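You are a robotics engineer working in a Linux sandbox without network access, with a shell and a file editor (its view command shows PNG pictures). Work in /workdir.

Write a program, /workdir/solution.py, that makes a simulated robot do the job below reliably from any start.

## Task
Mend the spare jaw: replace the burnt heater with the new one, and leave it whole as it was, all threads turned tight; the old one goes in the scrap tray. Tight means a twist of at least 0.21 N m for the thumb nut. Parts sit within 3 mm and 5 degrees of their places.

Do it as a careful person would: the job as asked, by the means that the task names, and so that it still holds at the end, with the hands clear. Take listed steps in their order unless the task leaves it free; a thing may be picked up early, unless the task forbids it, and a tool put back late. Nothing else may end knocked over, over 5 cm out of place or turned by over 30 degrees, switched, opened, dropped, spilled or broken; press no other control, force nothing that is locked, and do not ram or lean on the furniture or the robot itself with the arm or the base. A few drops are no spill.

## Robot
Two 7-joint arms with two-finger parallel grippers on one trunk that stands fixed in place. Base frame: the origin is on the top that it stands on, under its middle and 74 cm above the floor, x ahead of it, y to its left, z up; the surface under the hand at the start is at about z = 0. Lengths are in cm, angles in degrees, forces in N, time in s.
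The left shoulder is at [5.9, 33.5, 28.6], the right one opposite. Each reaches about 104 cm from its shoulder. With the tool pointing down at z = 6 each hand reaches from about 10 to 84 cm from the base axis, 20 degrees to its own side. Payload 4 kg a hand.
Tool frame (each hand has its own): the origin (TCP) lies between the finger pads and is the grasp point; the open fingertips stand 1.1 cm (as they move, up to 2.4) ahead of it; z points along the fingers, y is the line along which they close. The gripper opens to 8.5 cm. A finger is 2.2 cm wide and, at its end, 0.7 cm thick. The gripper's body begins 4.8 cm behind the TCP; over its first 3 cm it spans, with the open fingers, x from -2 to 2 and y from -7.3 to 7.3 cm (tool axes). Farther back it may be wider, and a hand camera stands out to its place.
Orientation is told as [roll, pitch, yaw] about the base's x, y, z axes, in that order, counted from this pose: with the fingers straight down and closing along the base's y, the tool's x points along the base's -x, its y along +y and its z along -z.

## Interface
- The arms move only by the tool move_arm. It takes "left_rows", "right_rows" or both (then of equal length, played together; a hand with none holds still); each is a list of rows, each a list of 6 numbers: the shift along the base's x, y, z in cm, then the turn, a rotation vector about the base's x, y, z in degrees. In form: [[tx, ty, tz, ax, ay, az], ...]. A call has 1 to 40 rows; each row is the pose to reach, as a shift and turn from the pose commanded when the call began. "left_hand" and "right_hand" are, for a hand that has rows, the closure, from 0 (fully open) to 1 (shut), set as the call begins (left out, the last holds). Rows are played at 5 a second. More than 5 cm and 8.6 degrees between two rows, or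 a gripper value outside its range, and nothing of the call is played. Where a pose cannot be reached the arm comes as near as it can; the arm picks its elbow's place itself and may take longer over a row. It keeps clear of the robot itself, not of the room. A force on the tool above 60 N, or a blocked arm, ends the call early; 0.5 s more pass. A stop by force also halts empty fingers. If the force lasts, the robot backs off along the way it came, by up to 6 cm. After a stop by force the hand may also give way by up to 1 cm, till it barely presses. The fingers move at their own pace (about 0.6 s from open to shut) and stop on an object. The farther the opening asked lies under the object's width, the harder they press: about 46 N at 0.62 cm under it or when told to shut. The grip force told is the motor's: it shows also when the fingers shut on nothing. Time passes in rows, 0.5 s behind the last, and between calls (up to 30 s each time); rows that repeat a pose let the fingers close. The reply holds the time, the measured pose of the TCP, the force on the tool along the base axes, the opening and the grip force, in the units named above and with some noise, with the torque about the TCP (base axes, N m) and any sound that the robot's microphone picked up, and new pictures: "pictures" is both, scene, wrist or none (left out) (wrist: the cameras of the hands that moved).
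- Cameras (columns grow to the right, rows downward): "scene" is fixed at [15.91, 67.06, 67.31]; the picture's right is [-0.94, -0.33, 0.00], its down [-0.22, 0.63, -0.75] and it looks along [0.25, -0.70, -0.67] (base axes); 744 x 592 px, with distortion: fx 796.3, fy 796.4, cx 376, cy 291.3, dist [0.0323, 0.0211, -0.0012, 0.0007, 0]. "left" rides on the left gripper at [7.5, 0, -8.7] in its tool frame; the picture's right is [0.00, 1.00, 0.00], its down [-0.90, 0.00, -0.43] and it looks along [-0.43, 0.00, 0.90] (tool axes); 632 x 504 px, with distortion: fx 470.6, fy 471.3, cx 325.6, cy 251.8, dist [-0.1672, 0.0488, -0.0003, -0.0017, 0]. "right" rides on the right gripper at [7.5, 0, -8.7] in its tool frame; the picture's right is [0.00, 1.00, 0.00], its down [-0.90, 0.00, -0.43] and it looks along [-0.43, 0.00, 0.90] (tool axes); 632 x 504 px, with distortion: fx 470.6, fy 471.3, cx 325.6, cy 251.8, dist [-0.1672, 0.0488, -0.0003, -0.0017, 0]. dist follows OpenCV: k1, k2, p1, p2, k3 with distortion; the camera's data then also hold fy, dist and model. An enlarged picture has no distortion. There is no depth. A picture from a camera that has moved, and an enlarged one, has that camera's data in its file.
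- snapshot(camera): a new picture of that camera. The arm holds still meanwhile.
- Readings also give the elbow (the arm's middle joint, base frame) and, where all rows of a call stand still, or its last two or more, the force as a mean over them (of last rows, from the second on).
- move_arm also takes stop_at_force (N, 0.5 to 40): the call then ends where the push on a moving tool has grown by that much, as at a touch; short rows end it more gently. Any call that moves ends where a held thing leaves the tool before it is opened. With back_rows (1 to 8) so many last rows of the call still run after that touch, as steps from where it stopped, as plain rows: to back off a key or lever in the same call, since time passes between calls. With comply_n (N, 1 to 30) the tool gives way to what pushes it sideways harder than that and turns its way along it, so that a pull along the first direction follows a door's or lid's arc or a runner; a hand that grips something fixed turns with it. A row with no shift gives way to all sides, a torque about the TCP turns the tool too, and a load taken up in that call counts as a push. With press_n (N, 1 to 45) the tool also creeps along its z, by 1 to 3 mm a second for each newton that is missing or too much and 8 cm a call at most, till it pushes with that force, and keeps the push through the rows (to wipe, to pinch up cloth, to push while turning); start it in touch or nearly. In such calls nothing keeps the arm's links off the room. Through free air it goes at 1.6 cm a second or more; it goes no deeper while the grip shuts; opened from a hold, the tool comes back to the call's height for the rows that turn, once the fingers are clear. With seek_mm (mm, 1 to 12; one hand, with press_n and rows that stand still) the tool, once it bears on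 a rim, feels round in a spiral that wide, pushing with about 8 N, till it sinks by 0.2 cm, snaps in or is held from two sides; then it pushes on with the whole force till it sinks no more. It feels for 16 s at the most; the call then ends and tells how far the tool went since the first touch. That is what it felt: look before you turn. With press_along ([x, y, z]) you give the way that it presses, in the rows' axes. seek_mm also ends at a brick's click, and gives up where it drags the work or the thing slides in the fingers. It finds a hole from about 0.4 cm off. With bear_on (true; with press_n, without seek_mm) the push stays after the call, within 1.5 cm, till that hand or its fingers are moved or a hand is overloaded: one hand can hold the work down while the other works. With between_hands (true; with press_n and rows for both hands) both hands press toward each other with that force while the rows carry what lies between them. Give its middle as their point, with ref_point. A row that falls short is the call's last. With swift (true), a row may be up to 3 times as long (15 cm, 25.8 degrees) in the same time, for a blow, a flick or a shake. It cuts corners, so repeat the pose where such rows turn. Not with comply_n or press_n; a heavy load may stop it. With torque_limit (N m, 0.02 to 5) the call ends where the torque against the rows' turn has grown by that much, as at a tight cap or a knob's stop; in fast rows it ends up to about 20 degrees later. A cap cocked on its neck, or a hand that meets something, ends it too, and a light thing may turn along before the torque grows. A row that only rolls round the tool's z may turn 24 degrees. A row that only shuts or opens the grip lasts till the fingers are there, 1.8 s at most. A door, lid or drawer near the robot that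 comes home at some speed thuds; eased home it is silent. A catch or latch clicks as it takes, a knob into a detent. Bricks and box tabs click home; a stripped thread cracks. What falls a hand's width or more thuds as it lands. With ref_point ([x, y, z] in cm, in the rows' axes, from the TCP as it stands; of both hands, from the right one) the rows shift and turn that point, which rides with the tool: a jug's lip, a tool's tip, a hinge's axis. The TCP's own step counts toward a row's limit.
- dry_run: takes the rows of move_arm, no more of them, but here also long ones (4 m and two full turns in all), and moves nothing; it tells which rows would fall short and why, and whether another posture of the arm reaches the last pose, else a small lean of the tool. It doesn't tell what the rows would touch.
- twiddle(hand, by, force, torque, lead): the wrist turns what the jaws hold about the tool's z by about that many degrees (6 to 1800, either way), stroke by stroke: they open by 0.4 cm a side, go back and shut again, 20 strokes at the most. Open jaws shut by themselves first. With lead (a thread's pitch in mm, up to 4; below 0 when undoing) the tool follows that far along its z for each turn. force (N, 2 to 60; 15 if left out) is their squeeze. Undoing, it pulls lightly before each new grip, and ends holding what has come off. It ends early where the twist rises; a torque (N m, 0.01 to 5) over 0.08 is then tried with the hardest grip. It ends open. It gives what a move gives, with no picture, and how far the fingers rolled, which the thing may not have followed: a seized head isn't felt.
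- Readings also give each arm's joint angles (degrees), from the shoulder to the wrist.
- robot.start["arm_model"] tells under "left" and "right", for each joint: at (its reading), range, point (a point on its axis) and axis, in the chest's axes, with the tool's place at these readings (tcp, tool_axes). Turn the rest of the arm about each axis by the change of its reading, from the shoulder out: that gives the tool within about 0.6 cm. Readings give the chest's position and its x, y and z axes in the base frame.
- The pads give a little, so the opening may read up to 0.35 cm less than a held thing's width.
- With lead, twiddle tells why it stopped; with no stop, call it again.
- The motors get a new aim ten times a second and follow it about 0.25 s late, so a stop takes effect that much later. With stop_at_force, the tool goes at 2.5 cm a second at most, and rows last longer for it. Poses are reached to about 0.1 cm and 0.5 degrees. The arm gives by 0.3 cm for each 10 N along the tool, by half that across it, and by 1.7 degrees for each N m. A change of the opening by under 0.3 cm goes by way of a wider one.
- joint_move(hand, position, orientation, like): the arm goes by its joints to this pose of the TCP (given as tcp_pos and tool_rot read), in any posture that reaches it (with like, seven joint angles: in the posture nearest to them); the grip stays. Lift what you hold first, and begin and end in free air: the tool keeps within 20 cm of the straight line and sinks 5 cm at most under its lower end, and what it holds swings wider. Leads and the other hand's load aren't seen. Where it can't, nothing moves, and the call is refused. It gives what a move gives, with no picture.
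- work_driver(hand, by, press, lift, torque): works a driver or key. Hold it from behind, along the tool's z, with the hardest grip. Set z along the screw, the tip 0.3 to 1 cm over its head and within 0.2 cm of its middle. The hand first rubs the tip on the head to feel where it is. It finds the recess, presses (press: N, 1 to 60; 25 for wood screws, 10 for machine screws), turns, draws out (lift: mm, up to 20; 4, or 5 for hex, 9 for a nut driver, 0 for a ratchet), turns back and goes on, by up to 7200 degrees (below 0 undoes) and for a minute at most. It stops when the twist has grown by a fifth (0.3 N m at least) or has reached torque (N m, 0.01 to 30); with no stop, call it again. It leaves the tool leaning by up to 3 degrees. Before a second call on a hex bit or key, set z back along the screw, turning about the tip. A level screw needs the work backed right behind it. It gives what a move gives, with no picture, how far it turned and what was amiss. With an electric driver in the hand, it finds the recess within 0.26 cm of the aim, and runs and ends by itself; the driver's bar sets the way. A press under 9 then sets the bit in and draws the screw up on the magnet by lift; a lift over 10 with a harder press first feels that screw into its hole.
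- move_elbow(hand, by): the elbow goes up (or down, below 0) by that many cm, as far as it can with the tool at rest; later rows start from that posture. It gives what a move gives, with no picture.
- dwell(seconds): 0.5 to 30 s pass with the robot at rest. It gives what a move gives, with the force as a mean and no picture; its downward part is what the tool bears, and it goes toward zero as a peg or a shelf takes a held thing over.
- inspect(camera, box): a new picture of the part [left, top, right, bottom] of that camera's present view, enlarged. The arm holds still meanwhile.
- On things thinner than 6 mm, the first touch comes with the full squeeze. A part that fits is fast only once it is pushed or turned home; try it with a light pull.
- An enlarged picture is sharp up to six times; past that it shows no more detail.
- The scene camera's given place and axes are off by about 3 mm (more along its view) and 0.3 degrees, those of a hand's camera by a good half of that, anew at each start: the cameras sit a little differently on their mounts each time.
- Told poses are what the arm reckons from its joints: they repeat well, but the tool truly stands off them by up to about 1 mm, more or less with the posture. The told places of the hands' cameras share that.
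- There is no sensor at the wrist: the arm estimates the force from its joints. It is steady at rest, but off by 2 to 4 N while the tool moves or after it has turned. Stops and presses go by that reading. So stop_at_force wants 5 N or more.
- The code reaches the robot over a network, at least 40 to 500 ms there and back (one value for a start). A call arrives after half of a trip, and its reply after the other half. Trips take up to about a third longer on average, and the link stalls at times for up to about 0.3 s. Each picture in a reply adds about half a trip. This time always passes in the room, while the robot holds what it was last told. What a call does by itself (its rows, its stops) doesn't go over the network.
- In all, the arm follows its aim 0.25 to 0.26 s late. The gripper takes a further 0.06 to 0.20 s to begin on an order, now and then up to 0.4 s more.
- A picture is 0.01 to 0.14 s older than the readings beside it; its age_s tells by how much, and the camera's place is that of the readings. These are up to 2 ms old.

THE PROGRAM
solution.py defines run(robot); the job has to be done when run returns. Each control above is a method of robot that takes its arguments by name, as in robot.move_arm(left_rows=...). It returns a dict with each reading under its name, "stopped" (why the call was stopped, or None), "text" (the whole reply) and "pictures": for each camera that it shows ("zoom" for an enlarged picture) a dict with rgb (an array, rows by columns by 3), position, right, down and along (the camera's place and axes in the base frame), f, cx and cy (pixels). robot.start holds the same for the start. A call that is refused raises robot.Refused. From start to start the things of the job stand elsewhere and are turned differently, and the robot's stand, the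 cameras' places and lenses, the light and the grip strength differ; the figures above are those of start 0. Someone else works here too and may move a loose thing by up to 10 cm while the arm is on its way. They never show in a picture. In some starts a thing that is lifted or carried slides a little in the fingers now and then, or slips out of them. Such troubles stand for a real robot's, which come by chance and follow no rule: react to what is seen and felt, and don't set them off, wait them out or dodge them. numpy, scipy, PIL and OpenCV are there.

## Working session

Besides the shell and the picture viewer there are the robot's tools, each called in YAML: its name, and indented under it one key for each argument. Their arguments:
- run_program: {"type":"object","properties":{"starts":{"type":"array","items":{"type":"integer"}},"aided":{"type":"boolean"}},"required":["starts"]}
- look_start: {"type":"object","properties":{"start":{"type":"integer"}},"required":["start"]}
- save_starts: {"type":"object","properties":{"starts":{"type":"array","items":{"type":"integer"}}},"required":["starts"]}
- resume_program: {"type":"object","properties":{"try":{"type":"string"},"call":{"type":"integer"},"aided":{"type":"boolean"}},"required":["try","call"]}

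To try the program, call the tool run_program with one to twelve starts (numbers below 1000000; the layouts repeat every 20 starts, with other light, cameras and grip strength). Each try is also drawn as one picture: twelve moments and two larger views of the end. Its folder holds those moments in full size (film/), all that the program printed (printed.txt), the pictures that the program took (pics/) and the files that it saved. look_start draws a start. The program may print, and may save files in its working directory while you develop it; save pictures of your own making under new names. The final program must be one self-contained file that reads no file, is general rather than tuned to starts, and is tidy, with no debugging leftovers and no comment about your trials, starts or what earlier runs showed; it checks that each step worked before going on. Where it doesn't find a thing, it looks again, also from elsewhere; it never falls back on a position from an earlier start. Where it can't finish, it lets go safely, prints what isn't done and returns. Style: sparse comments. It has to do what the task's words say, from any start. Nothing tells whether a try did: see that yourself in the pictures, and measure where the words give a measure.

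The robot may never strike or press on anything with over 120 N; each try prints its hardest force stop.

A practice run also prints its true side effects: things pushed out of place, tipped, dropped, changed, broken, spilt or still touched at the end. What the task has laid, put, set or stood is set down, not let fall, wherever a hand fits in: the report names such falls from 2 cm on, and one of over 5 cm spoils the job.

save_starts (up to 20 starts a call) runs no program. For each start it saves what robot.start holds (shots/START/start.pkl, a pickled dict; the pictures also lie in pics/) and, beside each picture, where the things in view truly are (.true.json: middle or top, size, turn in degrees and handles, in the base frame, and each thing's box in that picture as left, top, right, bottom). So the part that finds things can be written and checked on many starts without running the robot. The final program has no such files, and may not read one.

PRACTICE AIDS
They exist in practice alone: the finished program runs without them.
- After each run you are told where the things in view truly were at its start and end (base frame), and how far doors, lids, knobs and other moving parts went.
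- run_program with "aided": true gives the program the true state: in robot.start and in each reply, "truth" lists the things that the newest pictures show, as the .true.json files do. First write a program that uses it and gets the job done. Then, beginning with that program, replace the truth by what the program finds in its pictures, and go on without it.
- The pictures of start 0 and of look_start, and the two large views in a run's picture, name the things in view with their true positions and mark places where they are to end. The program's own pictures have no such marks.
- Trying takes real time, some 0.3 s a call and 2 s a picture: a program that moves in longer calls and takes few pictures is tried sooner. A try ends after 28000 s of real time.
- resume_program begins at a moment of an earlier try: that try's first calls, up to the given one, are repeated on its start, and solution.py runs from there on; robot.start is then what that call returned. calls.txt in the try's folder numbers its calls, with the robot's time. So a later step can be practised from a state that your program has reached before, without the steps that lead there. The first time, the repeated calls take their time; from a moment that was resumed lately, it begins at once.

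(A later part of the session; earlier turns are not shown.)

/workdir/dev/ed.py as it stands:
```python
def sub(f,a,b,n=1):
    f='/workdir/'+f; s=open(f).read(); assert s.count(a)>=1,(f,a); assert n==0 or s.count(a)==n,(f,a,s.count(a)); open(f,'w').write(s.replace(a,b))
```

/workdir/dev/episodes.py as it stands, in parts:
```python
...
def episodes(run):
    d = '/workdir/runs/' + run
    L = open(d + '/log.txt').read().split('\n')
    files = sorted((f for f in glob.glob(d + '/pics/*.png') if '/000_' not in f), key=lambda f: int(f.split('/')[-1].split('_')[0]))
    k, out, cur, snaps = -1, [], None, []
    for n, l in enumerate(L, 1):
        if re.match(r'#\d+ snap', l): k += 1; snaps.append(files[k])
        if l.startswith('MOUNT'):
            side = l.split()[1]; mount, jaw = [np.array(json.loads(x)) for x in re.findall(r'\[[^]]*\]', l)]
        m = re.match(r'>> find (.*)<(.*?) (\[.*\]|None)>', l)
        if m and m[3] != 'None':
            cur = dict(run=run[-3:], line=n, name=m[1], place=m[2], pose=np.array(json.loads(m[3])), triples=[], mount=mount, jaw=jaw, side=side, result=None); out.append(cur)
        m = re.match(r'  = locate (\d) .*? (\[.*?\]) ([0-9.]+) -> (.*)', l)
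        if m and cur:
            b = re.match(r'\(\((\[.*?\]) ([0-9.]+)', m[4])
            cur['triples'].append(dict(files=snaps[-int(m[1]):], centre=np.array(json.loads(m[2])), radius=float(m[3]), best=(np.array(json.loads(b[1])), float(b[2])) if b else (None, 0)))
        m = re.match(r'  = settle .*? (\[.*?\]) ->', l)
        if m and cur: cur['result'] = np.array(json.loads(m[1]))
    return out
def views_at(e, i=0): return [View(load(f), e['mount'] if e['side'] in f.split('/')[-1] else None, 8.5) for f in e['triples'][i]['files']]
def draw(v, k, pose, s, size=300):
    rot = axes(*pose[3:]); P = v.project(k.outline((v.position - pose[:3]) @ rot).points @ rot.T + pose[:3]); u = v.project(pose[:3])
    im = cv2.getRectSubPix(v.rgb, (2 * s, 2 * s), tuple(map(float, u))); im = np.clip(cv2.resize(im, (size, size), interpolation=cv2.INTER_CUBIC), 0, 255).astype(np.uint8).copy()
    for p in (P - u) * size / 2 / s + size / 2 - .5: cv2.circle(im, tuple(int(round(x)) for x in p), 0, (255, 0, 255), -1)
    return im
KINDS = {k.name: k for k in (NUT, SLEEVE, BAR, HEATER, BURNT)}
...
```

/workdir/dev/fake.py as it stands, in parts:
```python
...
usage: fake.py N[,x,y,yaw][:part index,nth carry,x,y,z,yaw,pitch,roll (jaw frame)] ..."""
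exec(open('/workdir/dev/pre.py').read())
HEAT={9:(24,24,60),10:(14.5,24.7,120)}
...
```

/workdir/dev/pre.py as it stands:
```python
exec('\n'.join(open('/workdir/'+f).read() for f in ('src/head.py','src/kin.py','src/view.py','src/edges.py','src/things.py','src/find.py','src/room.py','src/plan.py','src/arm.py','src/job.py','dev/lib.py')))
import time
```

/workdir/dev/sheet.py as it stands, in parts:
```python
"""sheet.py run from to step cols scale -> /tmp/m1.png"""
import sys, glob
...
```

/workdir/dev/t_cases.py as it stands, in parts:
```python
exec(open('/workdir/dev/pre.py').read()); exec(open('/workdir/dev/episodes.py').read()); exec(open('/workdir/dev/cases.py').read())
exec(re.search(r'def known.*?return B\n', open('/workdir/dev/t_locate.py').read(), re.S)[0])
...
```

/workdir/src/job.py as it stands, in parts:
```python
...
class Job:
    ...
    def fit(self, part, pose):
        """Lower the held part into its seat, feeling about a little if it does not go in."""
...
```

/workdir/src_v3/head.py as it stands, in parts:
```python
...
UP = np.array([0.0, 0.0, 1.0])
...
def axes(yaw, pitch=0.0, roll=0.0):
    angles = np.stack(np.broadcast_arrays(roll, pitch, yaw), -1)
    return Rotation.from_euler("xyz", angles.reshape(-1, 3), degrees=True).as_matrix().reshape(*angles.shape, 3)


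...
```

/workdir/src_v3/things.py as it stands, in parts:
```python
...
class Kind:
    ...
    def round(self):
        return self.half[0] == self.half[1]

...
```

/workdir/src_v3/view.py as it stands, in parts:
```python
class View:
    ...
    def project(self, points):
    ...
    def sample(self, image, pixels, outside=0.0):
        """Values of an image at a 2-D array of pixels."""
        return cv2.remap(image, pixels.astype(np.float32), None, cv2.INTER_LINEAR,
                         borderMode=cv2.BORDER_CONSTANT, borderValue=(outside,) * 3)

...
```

```bash
cd /workdir && f() { sed -n "$2,$3p" runs/027_start$1/log.txt | grep -E '^(DROP|RESULT|thumb|spacer|crimp|new h|burnt)|>> (bring|set_down)|= (examine|approach [0-9]+ [0-9])|TRUTH' | grep -v "approach .* 8.60" | sed -E 's/crimp bar|spacer sleeve|burnt heater|new heater//g; s/<[^>]*>//' | cut -c1-${4:-150}; }; echo 721; f 721 680 1400 | head -60; echo; echo 738; f 738 958 1400; echo 725; f 725 1224 1600; echo 730; f 730 1285 1600
```

```text
721
>> bring  in the scrap tray
  = approach 6 3.00 -> Plan(right 25.0 [55.0, 16.0, 0.0, 73.0, -0.0, 90.0, 35.0] [26.5, 5.2, 11.0, 269.9, -12.0]) 
DROP  from [26.43, -12.78, 12.4, 269.98, -12.03]
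: INJECTED
#438 snap right TRUTH ('burnt ', [27.4, -14.9, 2.9], -94.0, 21) ('scrap ', [26.5, -19.9, 1.5], -90.0, 0)
#441 snap right TRUTH ('burnt ', [27.8, -15.2, 2.8], -93.0, 20)
  = examine  [26.35, -19.97] 14.00 -> (0.59 [27.66, -15.14, 2.41, 89.51, -13.83, -0.33]) (11.8s)
  = examine  [17.2, 20.6] 6.00 -> (0.90 [17.05, 20.47, 0.78, 68.99, 0.17, -0.79]) (10.8s)
: no way to take it was found
  = examine  [17.05, 20.47] 14.00 -> (0.93 [17.04, 20.47, 0.77, 68.72, -0.0, 0.57]) (12.3s)
: no way to take it was found
  = examine  [17.04, 20.47] 14.00 -> (0.81 [17.11, 20.46, 0.84, 68.97, 0.18, -2.6]) (27.4s)
  = approach 71 3.00 -> Plan(left 68.2 [55.0, 1.0, 0.0, 92.0, 0.0, 87.0, 56.0] [17.7, 22.0, 7.9, 69.0, -42.0]) 
>> set_down  in the scrap tray [25.83, -21.77, 3.93, 250.0, -42.0]
#503 snap left TRUTH ('new he', [26.4, -20.3, 2.7], -110.0, 19) ('burnt ', [27.8, -15.0, 2.8], -93.0, 20) ('scrap ', [26.5, -19.7, 1.5], -90.0, 0)
RESULT ok  in the scrap tray 201 True
>> bring  on the jaw
  = approach 8 3.00 -> Plan(right 15.3 [55.0, 20.0, 0.0, 68.0, -0.0, 92.0, 31.0] [18.4, 18.5, 7.3, 265.5, 0.0]) 
  = examine  [18.41, 18.53] 14.00 -> (0.65 [18.83, 16.14, 1.46, 42.43, 0.55, -18.86]) (22.9s)
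  = examine  [18.83, 16.14] 4.00 -> (0.60 [18.86, 16.34, 1.75, 42.64, 5.6, 3.51]) (21.8s)
  = examine  [26.5, 4.98] 14.00 -> (0.59 [18.14, 16.79, 0.89, 42.61, -0.09, 39.96]) (25.7s)
  = examine  [18.14, 16.79] 4.00 -> (0.57 [18.8, 16.18, 1.99, 42.71, -0.06, -20.08]) (16.4s)
  = examine  [26.6, -19.6] 9.00 -> (0.74 [27.8, -15.01, 2.73, 87.01, -19.73, -0.26]) (9.5s)
  = examine  [27.8, -15.01] 4.00 -> (0.68 [27.82, -15.1, 2.88, 87.71, -17.78, 0.54]) (10.9s)
  = examine  [38.4, -3.8] 6.00 -> (0.55 [38.73, -4.82, 1.78, 155.41, -10.8, 5.6]) (9.6s)
  = approach 30 3.00 -> Plan(left 28.4 None [27.8, -15.4, 9.0, 87.7, -12.0]) 
DROP  from [27.83, -15.4, 10.62, 87.62, -12.0]
: INJECTED
#666 snap right TRUTH ('new he', [25.4, -22.8, 1.3], -112.0, 0) ('burnt ', [27.4, -16.4, 1.3], -29.0, 90) ('scrap ', [26.6, -19.7, 1.5], -91.0, 0)
  = examine  [27.79, -15.36] 14.00 -> (0.69 [26.76, -16.02, 1.29, 150.51, -0.09, 0.38]) (13.9s)
  = examine  [26.76, -16.02] 4.00 -> (0.73 [26.75, -16.03, 1.27, 150.7, -0.37, 0.88]) (13.4s)
  = examine  [26.5, 4.98] 14.00 -> (0.61 [19.15, 15.81, 1.82, 42.75, 0.35, 5.81]) (26.0s)
  = examine  [19.15, 15.81] 4.00 -> (0.60 [21.64, 17.62, 1.59, 42.65, 0.23, 70.47]) (17.9s)
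  = examine  [38.4, -3.8] 6.00 -> (0.60 [35.66, 0.55, 1.06, 76.01, 0.77, 21.75]) (12.0s)

738
>> bring  on the jaw
  = approach 32 3.60 -> Plan(left 2.7 None [15.0, -16.1, 7.2, 119.5, 0.0]) 
#610 snap left TRUTH ('spacer', [26.5, 1.1, 10.5], -117.0, 179)
DROP  from [26.47, 1.15, 12.41, 119.84, -0.03]
: INJECTED
#616 snap left TRUTH ('spacer', [12.4, 1.2, 1.1], -149.0, 90)
  = examine  [26.44, 1.12] 14.00 -> (0.65 [27.1, 0.16, 6.75, 359.27, 100.45, -0.0]) (9.9s)
  = examine  [27.1, 0.16] 4.00 -> (0.68 [27.02, 0.14, 5.96, 178.76, 78.25, 0.0]) (7.4s)
  = examine  [12.45, 1.05] 6.00 -> (0.88 [12.34, 1.16, 0.94, 300.18, 89.13, -0.0]) (8.4s)
  = approach 32 3.60 -> Plan(left 52.9 None [13.2, -0.3, 7.1, 120.2, -42.0]) 
>> set_down  on the bench [15.0, -20.37, 2.49, 89.85, 48.0]
#667 snap left TRUTH ('crimp ', [14.9, -31.6, 1.5], -90.0, 90) ('spacer', [15.0, -22.1, 0.8], 91.0, 0) ('thumb ', [17.1, 2.0, 0.8], 47.0, 0)
  = examine  [15.0, -22.0] 14.00 -> (0.86 [14.99, -22.11, 0.76, 161.22, 0.77, -0.0]) (8.9s)
  = approach 96 3.60 -> Plan(left 12.2 None [15.0, -22.1, 7.2, 101.2, 0.0]) 
725
>> bring  on the jaw
  = approach 11 4.40 -> Plan(left 25.6 None [-1.2, -16.0, 7.0, -0.1, 0.0]) 
DROP  from [-0.43, -15.65, 12.4, 7.38, -0.04]
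: INJECTED
#762 snap left TRUTH ('crimp ', [-0.4, -15.7, 1.0], -171.0, 0)
  = examine  [0.94, -14.97] 14.00 -> (1.04 [-0.41, -15.72, 0.92, 8.46, 0.15, 1.58]) (33.2s)
  = approach 26 4.40 -> Plan(left 26.9 None [-0.4, -15.7, 7.0, 8.5, 0.0]) 
>> set_down  on the bench [3.0, -14.0, 2.6, 45.02, 0.0]
#780 snap left TRUTH ('crimp ', [3.0, -13.9, 10.7], -135.0, 0)
#788 snap left TRUTH ('crimp ', [3.0, -14.0, 1.0], -135.0, 0)
  = examine  [3.0, -14.0] 14.00 -> (1.13 [2.96, -14.02, 0.88, 45.07, 0.25, -1.48]) (23.5s)
  = approach 31 4.40 -> Plan(left 23.1 None [3.0, -14.0, 7.0, 45.1, 0.0]) 
>> set_down  on the bench [3.0, -14.0, 2.6, 45.02, 0.0]
#807 snap left TRUTH ('crimp ', [3.0, -13.9, 10.8], -135.0, 0)
#812 snap left TRUTH ('crimp ', [2.9, -14.1, 1.0], -135.0, 0)
  = approach 27 4.40 -> Plan(left 21.6 None [2.9, -14.1, 7.0, 45.1, 0.0]) 
>> set_down  on the bench [3.0, -14.0, 2.6, 45.02, 0.0]
#827 snap left TRUTH ('crimp ', [3.0, -14.0, 10.8], -135.0, 0)
  = approach 27 4.40 -> Plan(left 21.6 None [3.0, -14.0, 7.0, 44.7, 0.0]) 
>> set_down  on the bench [3.0, -14.0, 2.6, 45.02, 0.0]
#848 snap left TRUTH ('crimp ', [3.1, -14.0, 10.8], -135.0, 0)
#854 snap left TRUTH ('crimp ', [3.0, -14.1, 1.0], -135.0, 0)
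  = approach 27 4.40 -> Plan(left 21.6 None [3.0, -14.1, 7.0, 45.1, 0.0]) 
>> set_down  on the bench [3.0, -14.0, 2.6, 45.02, 0.0]
  = approach 27 4.40 -> Plan(left 21.6 None [2.9, -14.1, 7.0, 44.6, 0.0]) 
730
>> bring thumb nut on the jaw
  = approach 32 4.20 -> Plan(right 7.4 None [17.1, 16.1, 7.0, 332.7, 0.0]) 
DROP thumb nut from [23.37, 16.14, 12.4, 330.88, -0.0]
thumb nut: INJECTED
```

```bash
cd /workdir && export OMP_NUM_THREADS=1; sed -n '1224,1236p' runs/027_start725/log.txt | cut -c1-170;  grep -n "" runs/027_start725/log.txt | sed -n '1330,1400p' | grep -E "plan|approach|pick" | cut -c1-170 | head -12; python - <<'P'
exec(open('/workdir/dev/ed.py').read())
sub('dev/episodes.py',r"([0-9.]+) -> (.*)', l)",r"([0-9.]+) (?:\(.*?\) )?-> (.*)', l)")
exec(open('/workdir/dev/pre.py').read()); exec(open('/workdir/dev/episodes.py').read())
tiles=[]
for run in sorted(glob.glob('runs/027_*')):
    for e in episodes(run[5:]):
        if 'heater' not in e['name'] or not e['triples']: continue
        t=e['triples'][0]; V=views_at(e); fit,q=t['best']; k=KINDS[e['name']]
        rot=axes(*fit[3:]); pts=(np.array([list(product(np.linspace(-3,3,7),(-.3,0,.3),[0]))]))@rot.T+fit[:3]+UP*.5
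        ends=(np.array([list(product((-4.2,-4,4,4.2),(-.3,0,.3),[0]))]))@rot.T+fit[:3]+UP*.6
        def rel(v,p):
            g=np.log(v.smooth+6); tint=g[...,1]; us=np.median(tint[v.table>.9]); return np.median(v.sample(tint,v.project(p)))-us
        print(e['run'],e['line'],e['name'][:5],fit.round(1),q,'mid',[round(float(rel(v,pts)),2) for v in V],'ends',[round(float(rel(v,ends)),2) for v in V])
        if e['name'][0]=='b' or len(tiles)<15: tiles+=[draw(v,k,fit,90,200) for v in V][:3]
tiles+=[0*tiles[0]]*(-len(tiles)%9)
from PIL import Image
Image.fromarray(np.vstack([np.hstack(tiles[i:i+9]) for i in range(0,len(tiles),9)])).save('/tmp/m1.png')
P
```

```text
>> bring crimp bar<on the bench [-1.18, -15.96, 0.9, -0.11, 0.0]> on the jaw
>> pick crimp bar<on the bench [-1.18, -15.96, 0.9, -0.11, 0.0]> on the jaw
  = plan [0.0, 0.0] (.) crimp bar<on the bench [-1.18, -15.96, 0.9, -0.11, 0.0]> True -> 5 
  = plan [0.0, 0.0] (.) crimp bar<on the bench [-1.18, -15.96, 0.9, -0.11, 0.0]> -> () 
  = approach () 4.40 -> None 
  = plan (. .) crimp bar<on the bench [-1.18, -15.96, 0.9, -0.11, 0.0]> True -> 212 
  = plan (.) crimp bar<on the bench [-1.18, -15.96, 0.9, -0.11, 0.0]> True -> 258 (0.8s)
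  = plan (. .) crimp bar<on the bench [-1.18, -15.96, 0.9, -0.11, 0.0]> -> 11 (0.9s)
#746 t1682 mo l 12 {'t_hand': 0.49} [-1.24, -15.94, 12.28] [0.4, 0.0, -0.1] F [-1.3, -1.2, -0.8] Mz 0.02 w 4.39 j [86, 38, -20, 91, 15, 54, 69] 
  = approach 11 4.40 -> Plan(left 25.6 None [-1.2, -16.0, 7.0, -0.1, 0.0]) 
#747 snap left 
  = part_candidates crimp bar [-1.18, -15.96] 12.00 -> ((0.97 -1.18 -15.96 0.00) (0.59 4.02 -15.76 5.00)) 
  = fit_part crimp bar [-1.18, -15.96, 0.0] 0.90 -> ([-1.12, -15.98, -0.11] 1.00) 
1342:  = plan [0.0] (.) crimp bar<in the hand [2.98, -14.0, 0.9, 45.09, 0.0]> -> () 
1343:  = approach () -> None 
1344:  = plan (.) crimp bar<in the hand [2.98, -14.0, 0.9, 45.09, 0.0]> True -> 259 (0.8s)
1345:  = plan (.) crimp bar<in the hand [2.98, -14.0, 0.9, 45.09, 0.0]> -> 28 
1347:  = approach 28 -> Plan(left 20.9 None [3.0, -14.0, 2.6, 45.0, 0.0]) 
1359:>> pick crimp bar<on the bench [2.93, -14.09, 0.9, 45.05, 0.0]> on the jaw
1360:  = plan [0.0, 0.0] (.) crimp bar<on the bench [2.93, -14.09, 0.9, 45.05, 0.0]> True -> 6 
1361:  = plan [0.0, 0.0] (.) crimp bar<on the bench [2.93, -14.09, 0.9, 45.05, 0.0]> -> () 
1362:  = approach () 4.40 -> None 
1363:  = plan (. .) crimp bar<on the bench [2.93, -14.09, 0.9, 45.05, 0.0]> True -> 207 
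1364:  = plan (.) crimp bar<on the bench [2.93, -14.09, 0.9, 45.05, 0.0]> True -> 261 (0.8s)
1365:  = plan (. .) crimp bar<on the bench [2.93, -14.09, 0.9, 45.05, 0.0]> -> 27 (0.6s)
714 771 burnt [ 61.5   9.3   0.8 156.3   0.2  88.5] 0.88 mid [-0.91, -0.96, -0.77] ends [-0.51, -2.69, -0.33]
714 847 new h [32.3  4.3  0.8 88.2 -0.2  0.1] 0.79 mid [0.69, 0.61, 0.43] ends [0.58, 0.62, 0.54]
714 889 new h [ 50.8 -16.1   0.7  45.2  -0.2   0.3] 0.86 mid [0.53, 0.33, 0.12] ends [0.51, 0.61, 0.56]
721 703 burnt [ 27.7 -15.1   2.4  89.5 -13.8  -0.3] 0.59 mid [-0.87, -0.67, -0.69] ends [-0.38, -0.31, -0.29]
721 750 burnt [17.  20.5  0.8 68.7 -0.   0.6] 0.93 mid [-0.08, 0.42, 0.48] ends [0.32, 0.45, 0.44]
721 773 burnt [17.1 20.5  0.8 69.   0.2 -2.6] 0.87 mid [0.48, 0.37, 0.36] ends [0.49, 0.41, 0.46]
721 836 new h [ 18.8  16.1   1.5  42.4   0.6 -18.9] 0.65 mid [0.13, 0.32, -0.0] ends [-0.31, 0.08, -0.61]
721 1061 new h [ 26.8 -16.    1.3 150.5  -0.1   0.4] 0.69 mid [-0.61, -0.6, -0.8] ends [-0.37, -0.42, -0.76]
722 644 burnt [ 31.4  -0.    4.4  91.4   0.  -21.1] 0.91 mid [-0.73, -0.68, -0.81] ends [-0.38, -0.3, -0.48]
722 720 new h [ 32.2  16.2   0.7 147.   -0.3  -0.5] 0.9 mid [0.51, 0.5, 0.1] ends [0.49, 0.49, 0.34]
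722 760 new h [ 48.8  20.    0.6 134.8  -0.4   8.3] 0.77 mid [0.48, 0.5, 0.11] ends [0.48, 0.49, 0.42]
725 1036 burnt [ 27.7  -5.    2.6 140.8 -22.8  26.4] 0.84 mid [-1.01, -0.81, -0.82] ends [-0.62, -0.41, -0.57]
725 1117 new h [  3.3   9.9   0.8 139.3   0.6  -3.1] 0.93 mid [0.15, 0.58, 0.51] ends [0.57, 0.55, 0.57]
725 1167 new h [30.9 16.   0.7 -0.1 -0.  -1.4] 0.88 mid [0.08, 0.53, 0.5] ends [0.41, 0.45, 0.41]
727 633 burnt [ 31.3 -19.2   0.7  22.1  -0.1   0. ] 0.85 mid [-0.71, -0.66, -0.65] ends [-0.28, -0.26, -0.23]
727 712 new h [ 28.5   8.3   0.7 175.5   0.5  -0.9] 0.89 mid [0.71, 0.0, 0.53] ends [0.56, 0.38, 0.5]
727 752 new h [29.  18.2  0.8 -0.2  0.1 10.5] 0.9 mid [0.58, 0.59, 0.13] ends [0.55, 0.57, 0.45]
730 624 burnt [26.5 10.   4.2 89.7  0.1 -1.5] 0.78 mid [-0.61, -1.1, -0.63] ends [-0.3, -0.67, -0.29]
730 699 new h [ 14.6  24.4   0.7 104.6  -0.1  -1.4] 0.89 mid [0.5, 0.56, 0.65] ends [0.51, 0.52, 0.31]
730 739 new h [27.  30.1  0.8 89.8 -0.2 -0.8] 0.88 mid [0.69, 0.04, 0.74] ends [0.6, 0.44, 0.65]
730 771 new h [30.  38.2  0.7 89.6 -0.2 -0.9] 0.87 mid [0.27, 0.11, 0.74] ends [0.52, 0.49, 0.64]
730 813 new h [28.9 28.   0.8 44.9 -0.  -1.3] 0.84 mid [0.76, -0.05, 0.77] ends [0.63, 0.48, 0.65]
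732 805 burnt [35.5  3.4  0.8 93.3 -0.  -1.7] 0.8 mid [-0.86, -0.67, -0.73] ends [-0.44, -0.71, -0.35]
732 880 new h [24.1 20.2  1.2 96.3  5.2 -0.2] 0.82 mid [0.8, 0.08, 0.6] ends [0.67, 0.34, 0.58]
732 921 new h [36.9  6.1  1.  90.2  0.1 12. ] 0.82 mid [0.64, 0.08, 0.73] ends [0.64, 0.43, 0.63]
737 550 burnt [ 21.5 -24.5   0.8  24.7  -0.6  -2. ] 0.86 mid [-0.56, -0.84, -0.46] ends [-0.12, -0.3, -0.07]
737 629 new h [20.7 23.1  0.7 25.3  0.8  9.1] 0.79 mid [0.5, 0.47, 0.15] ends [0.49, 0.51, 0.42]
737 680 new h [39.  10.1  0.8 44.7 -1.1  8.7] 0.8 mid [0.57, 0.09, 0.12] ends [0.56, 0.4, 0.5]
738 764 burnt [34.9 -4.3  0.8 62.5  0.  88.6] 0.85 mid [-0.87, -0.79, -0.69] ends [-0.62, -0.52, -0.37]
738 850 new h [ 22.   25.9   0.7 154.5  -0.2   0.4] 0.9 mid [0.39, 0.45, 0.47] ends [0.39, 0.45, 0.37]
738 899 new h [28.8 13.9  0.8 44.5  0.2 -1.1] 0.86 mid [0.49, 0.02, 0.45] ends [0.49, 0.46, 0.4]
```

View /tmp/m1.png

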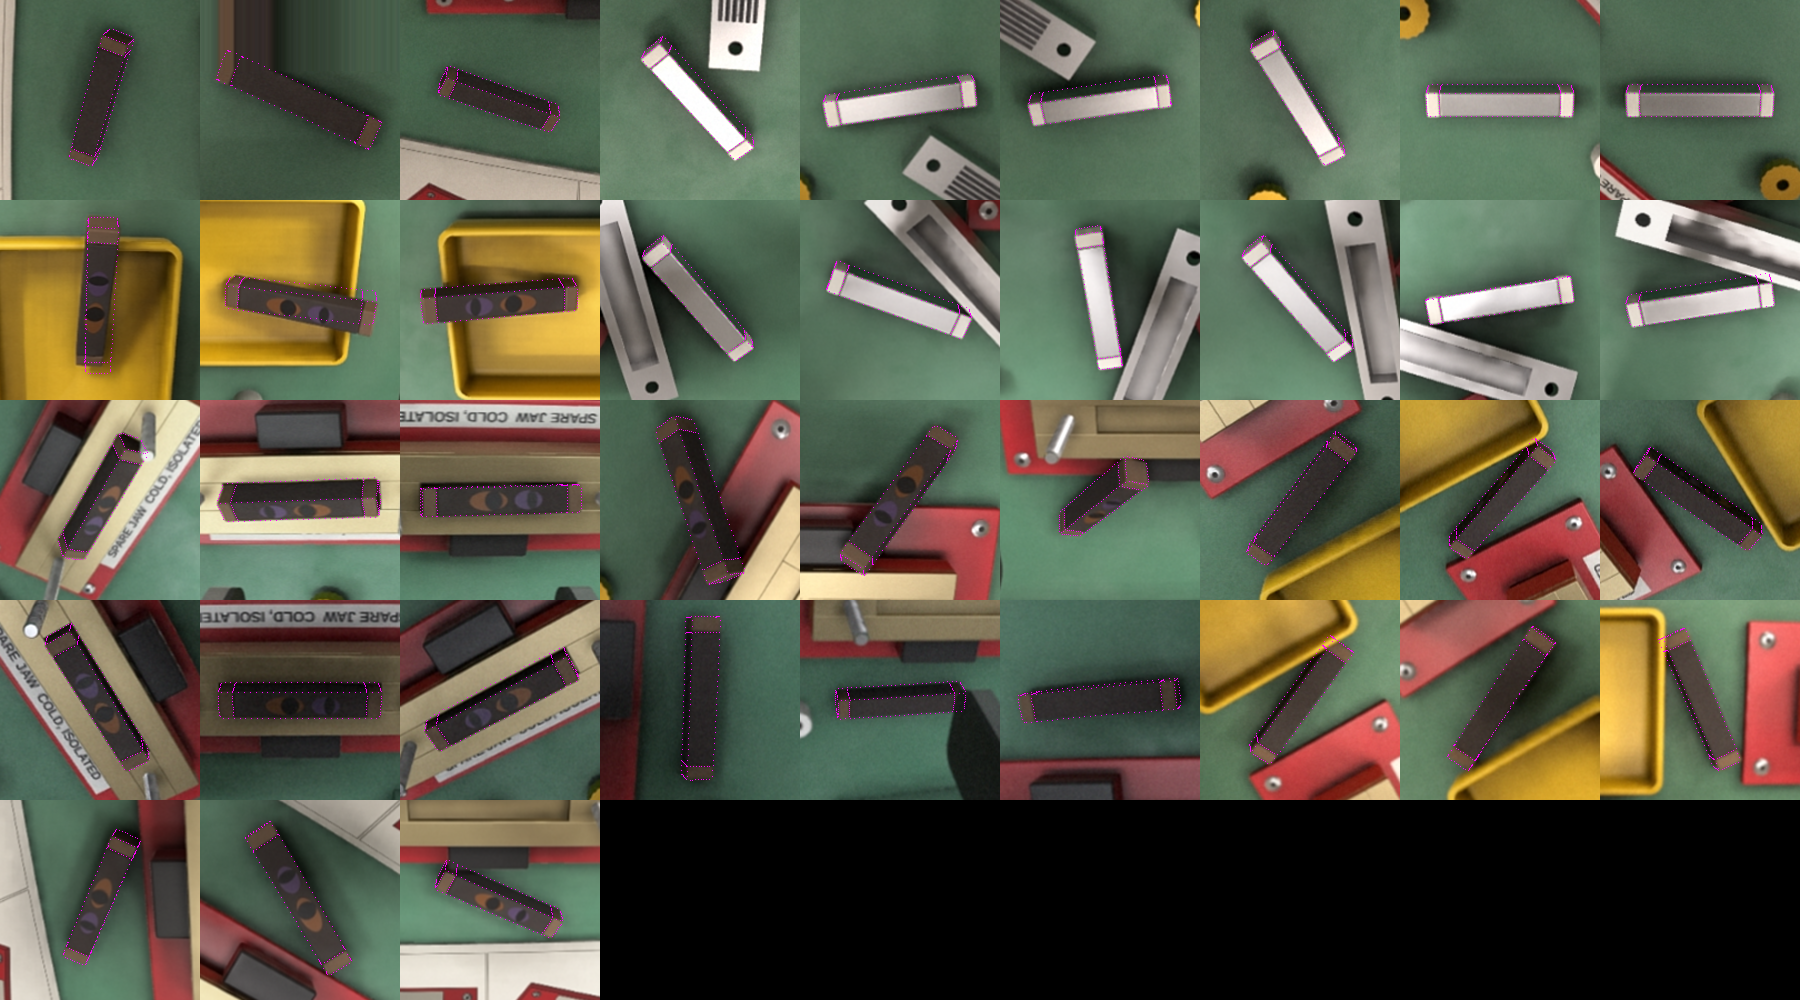

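```bash
cd /workdir && wc -l src/*.py solution.py
```

```text
   165 src/arm.py
   115 src/edges.py
   196 src/find.py
    83 src/head.py
   697 src/job.py
    36 src/kin.py
   146 src/plan.py
   105 src/room.py
   106 src/things.py
    61 src/view.py
  1710 solution.py
  3420 total
```

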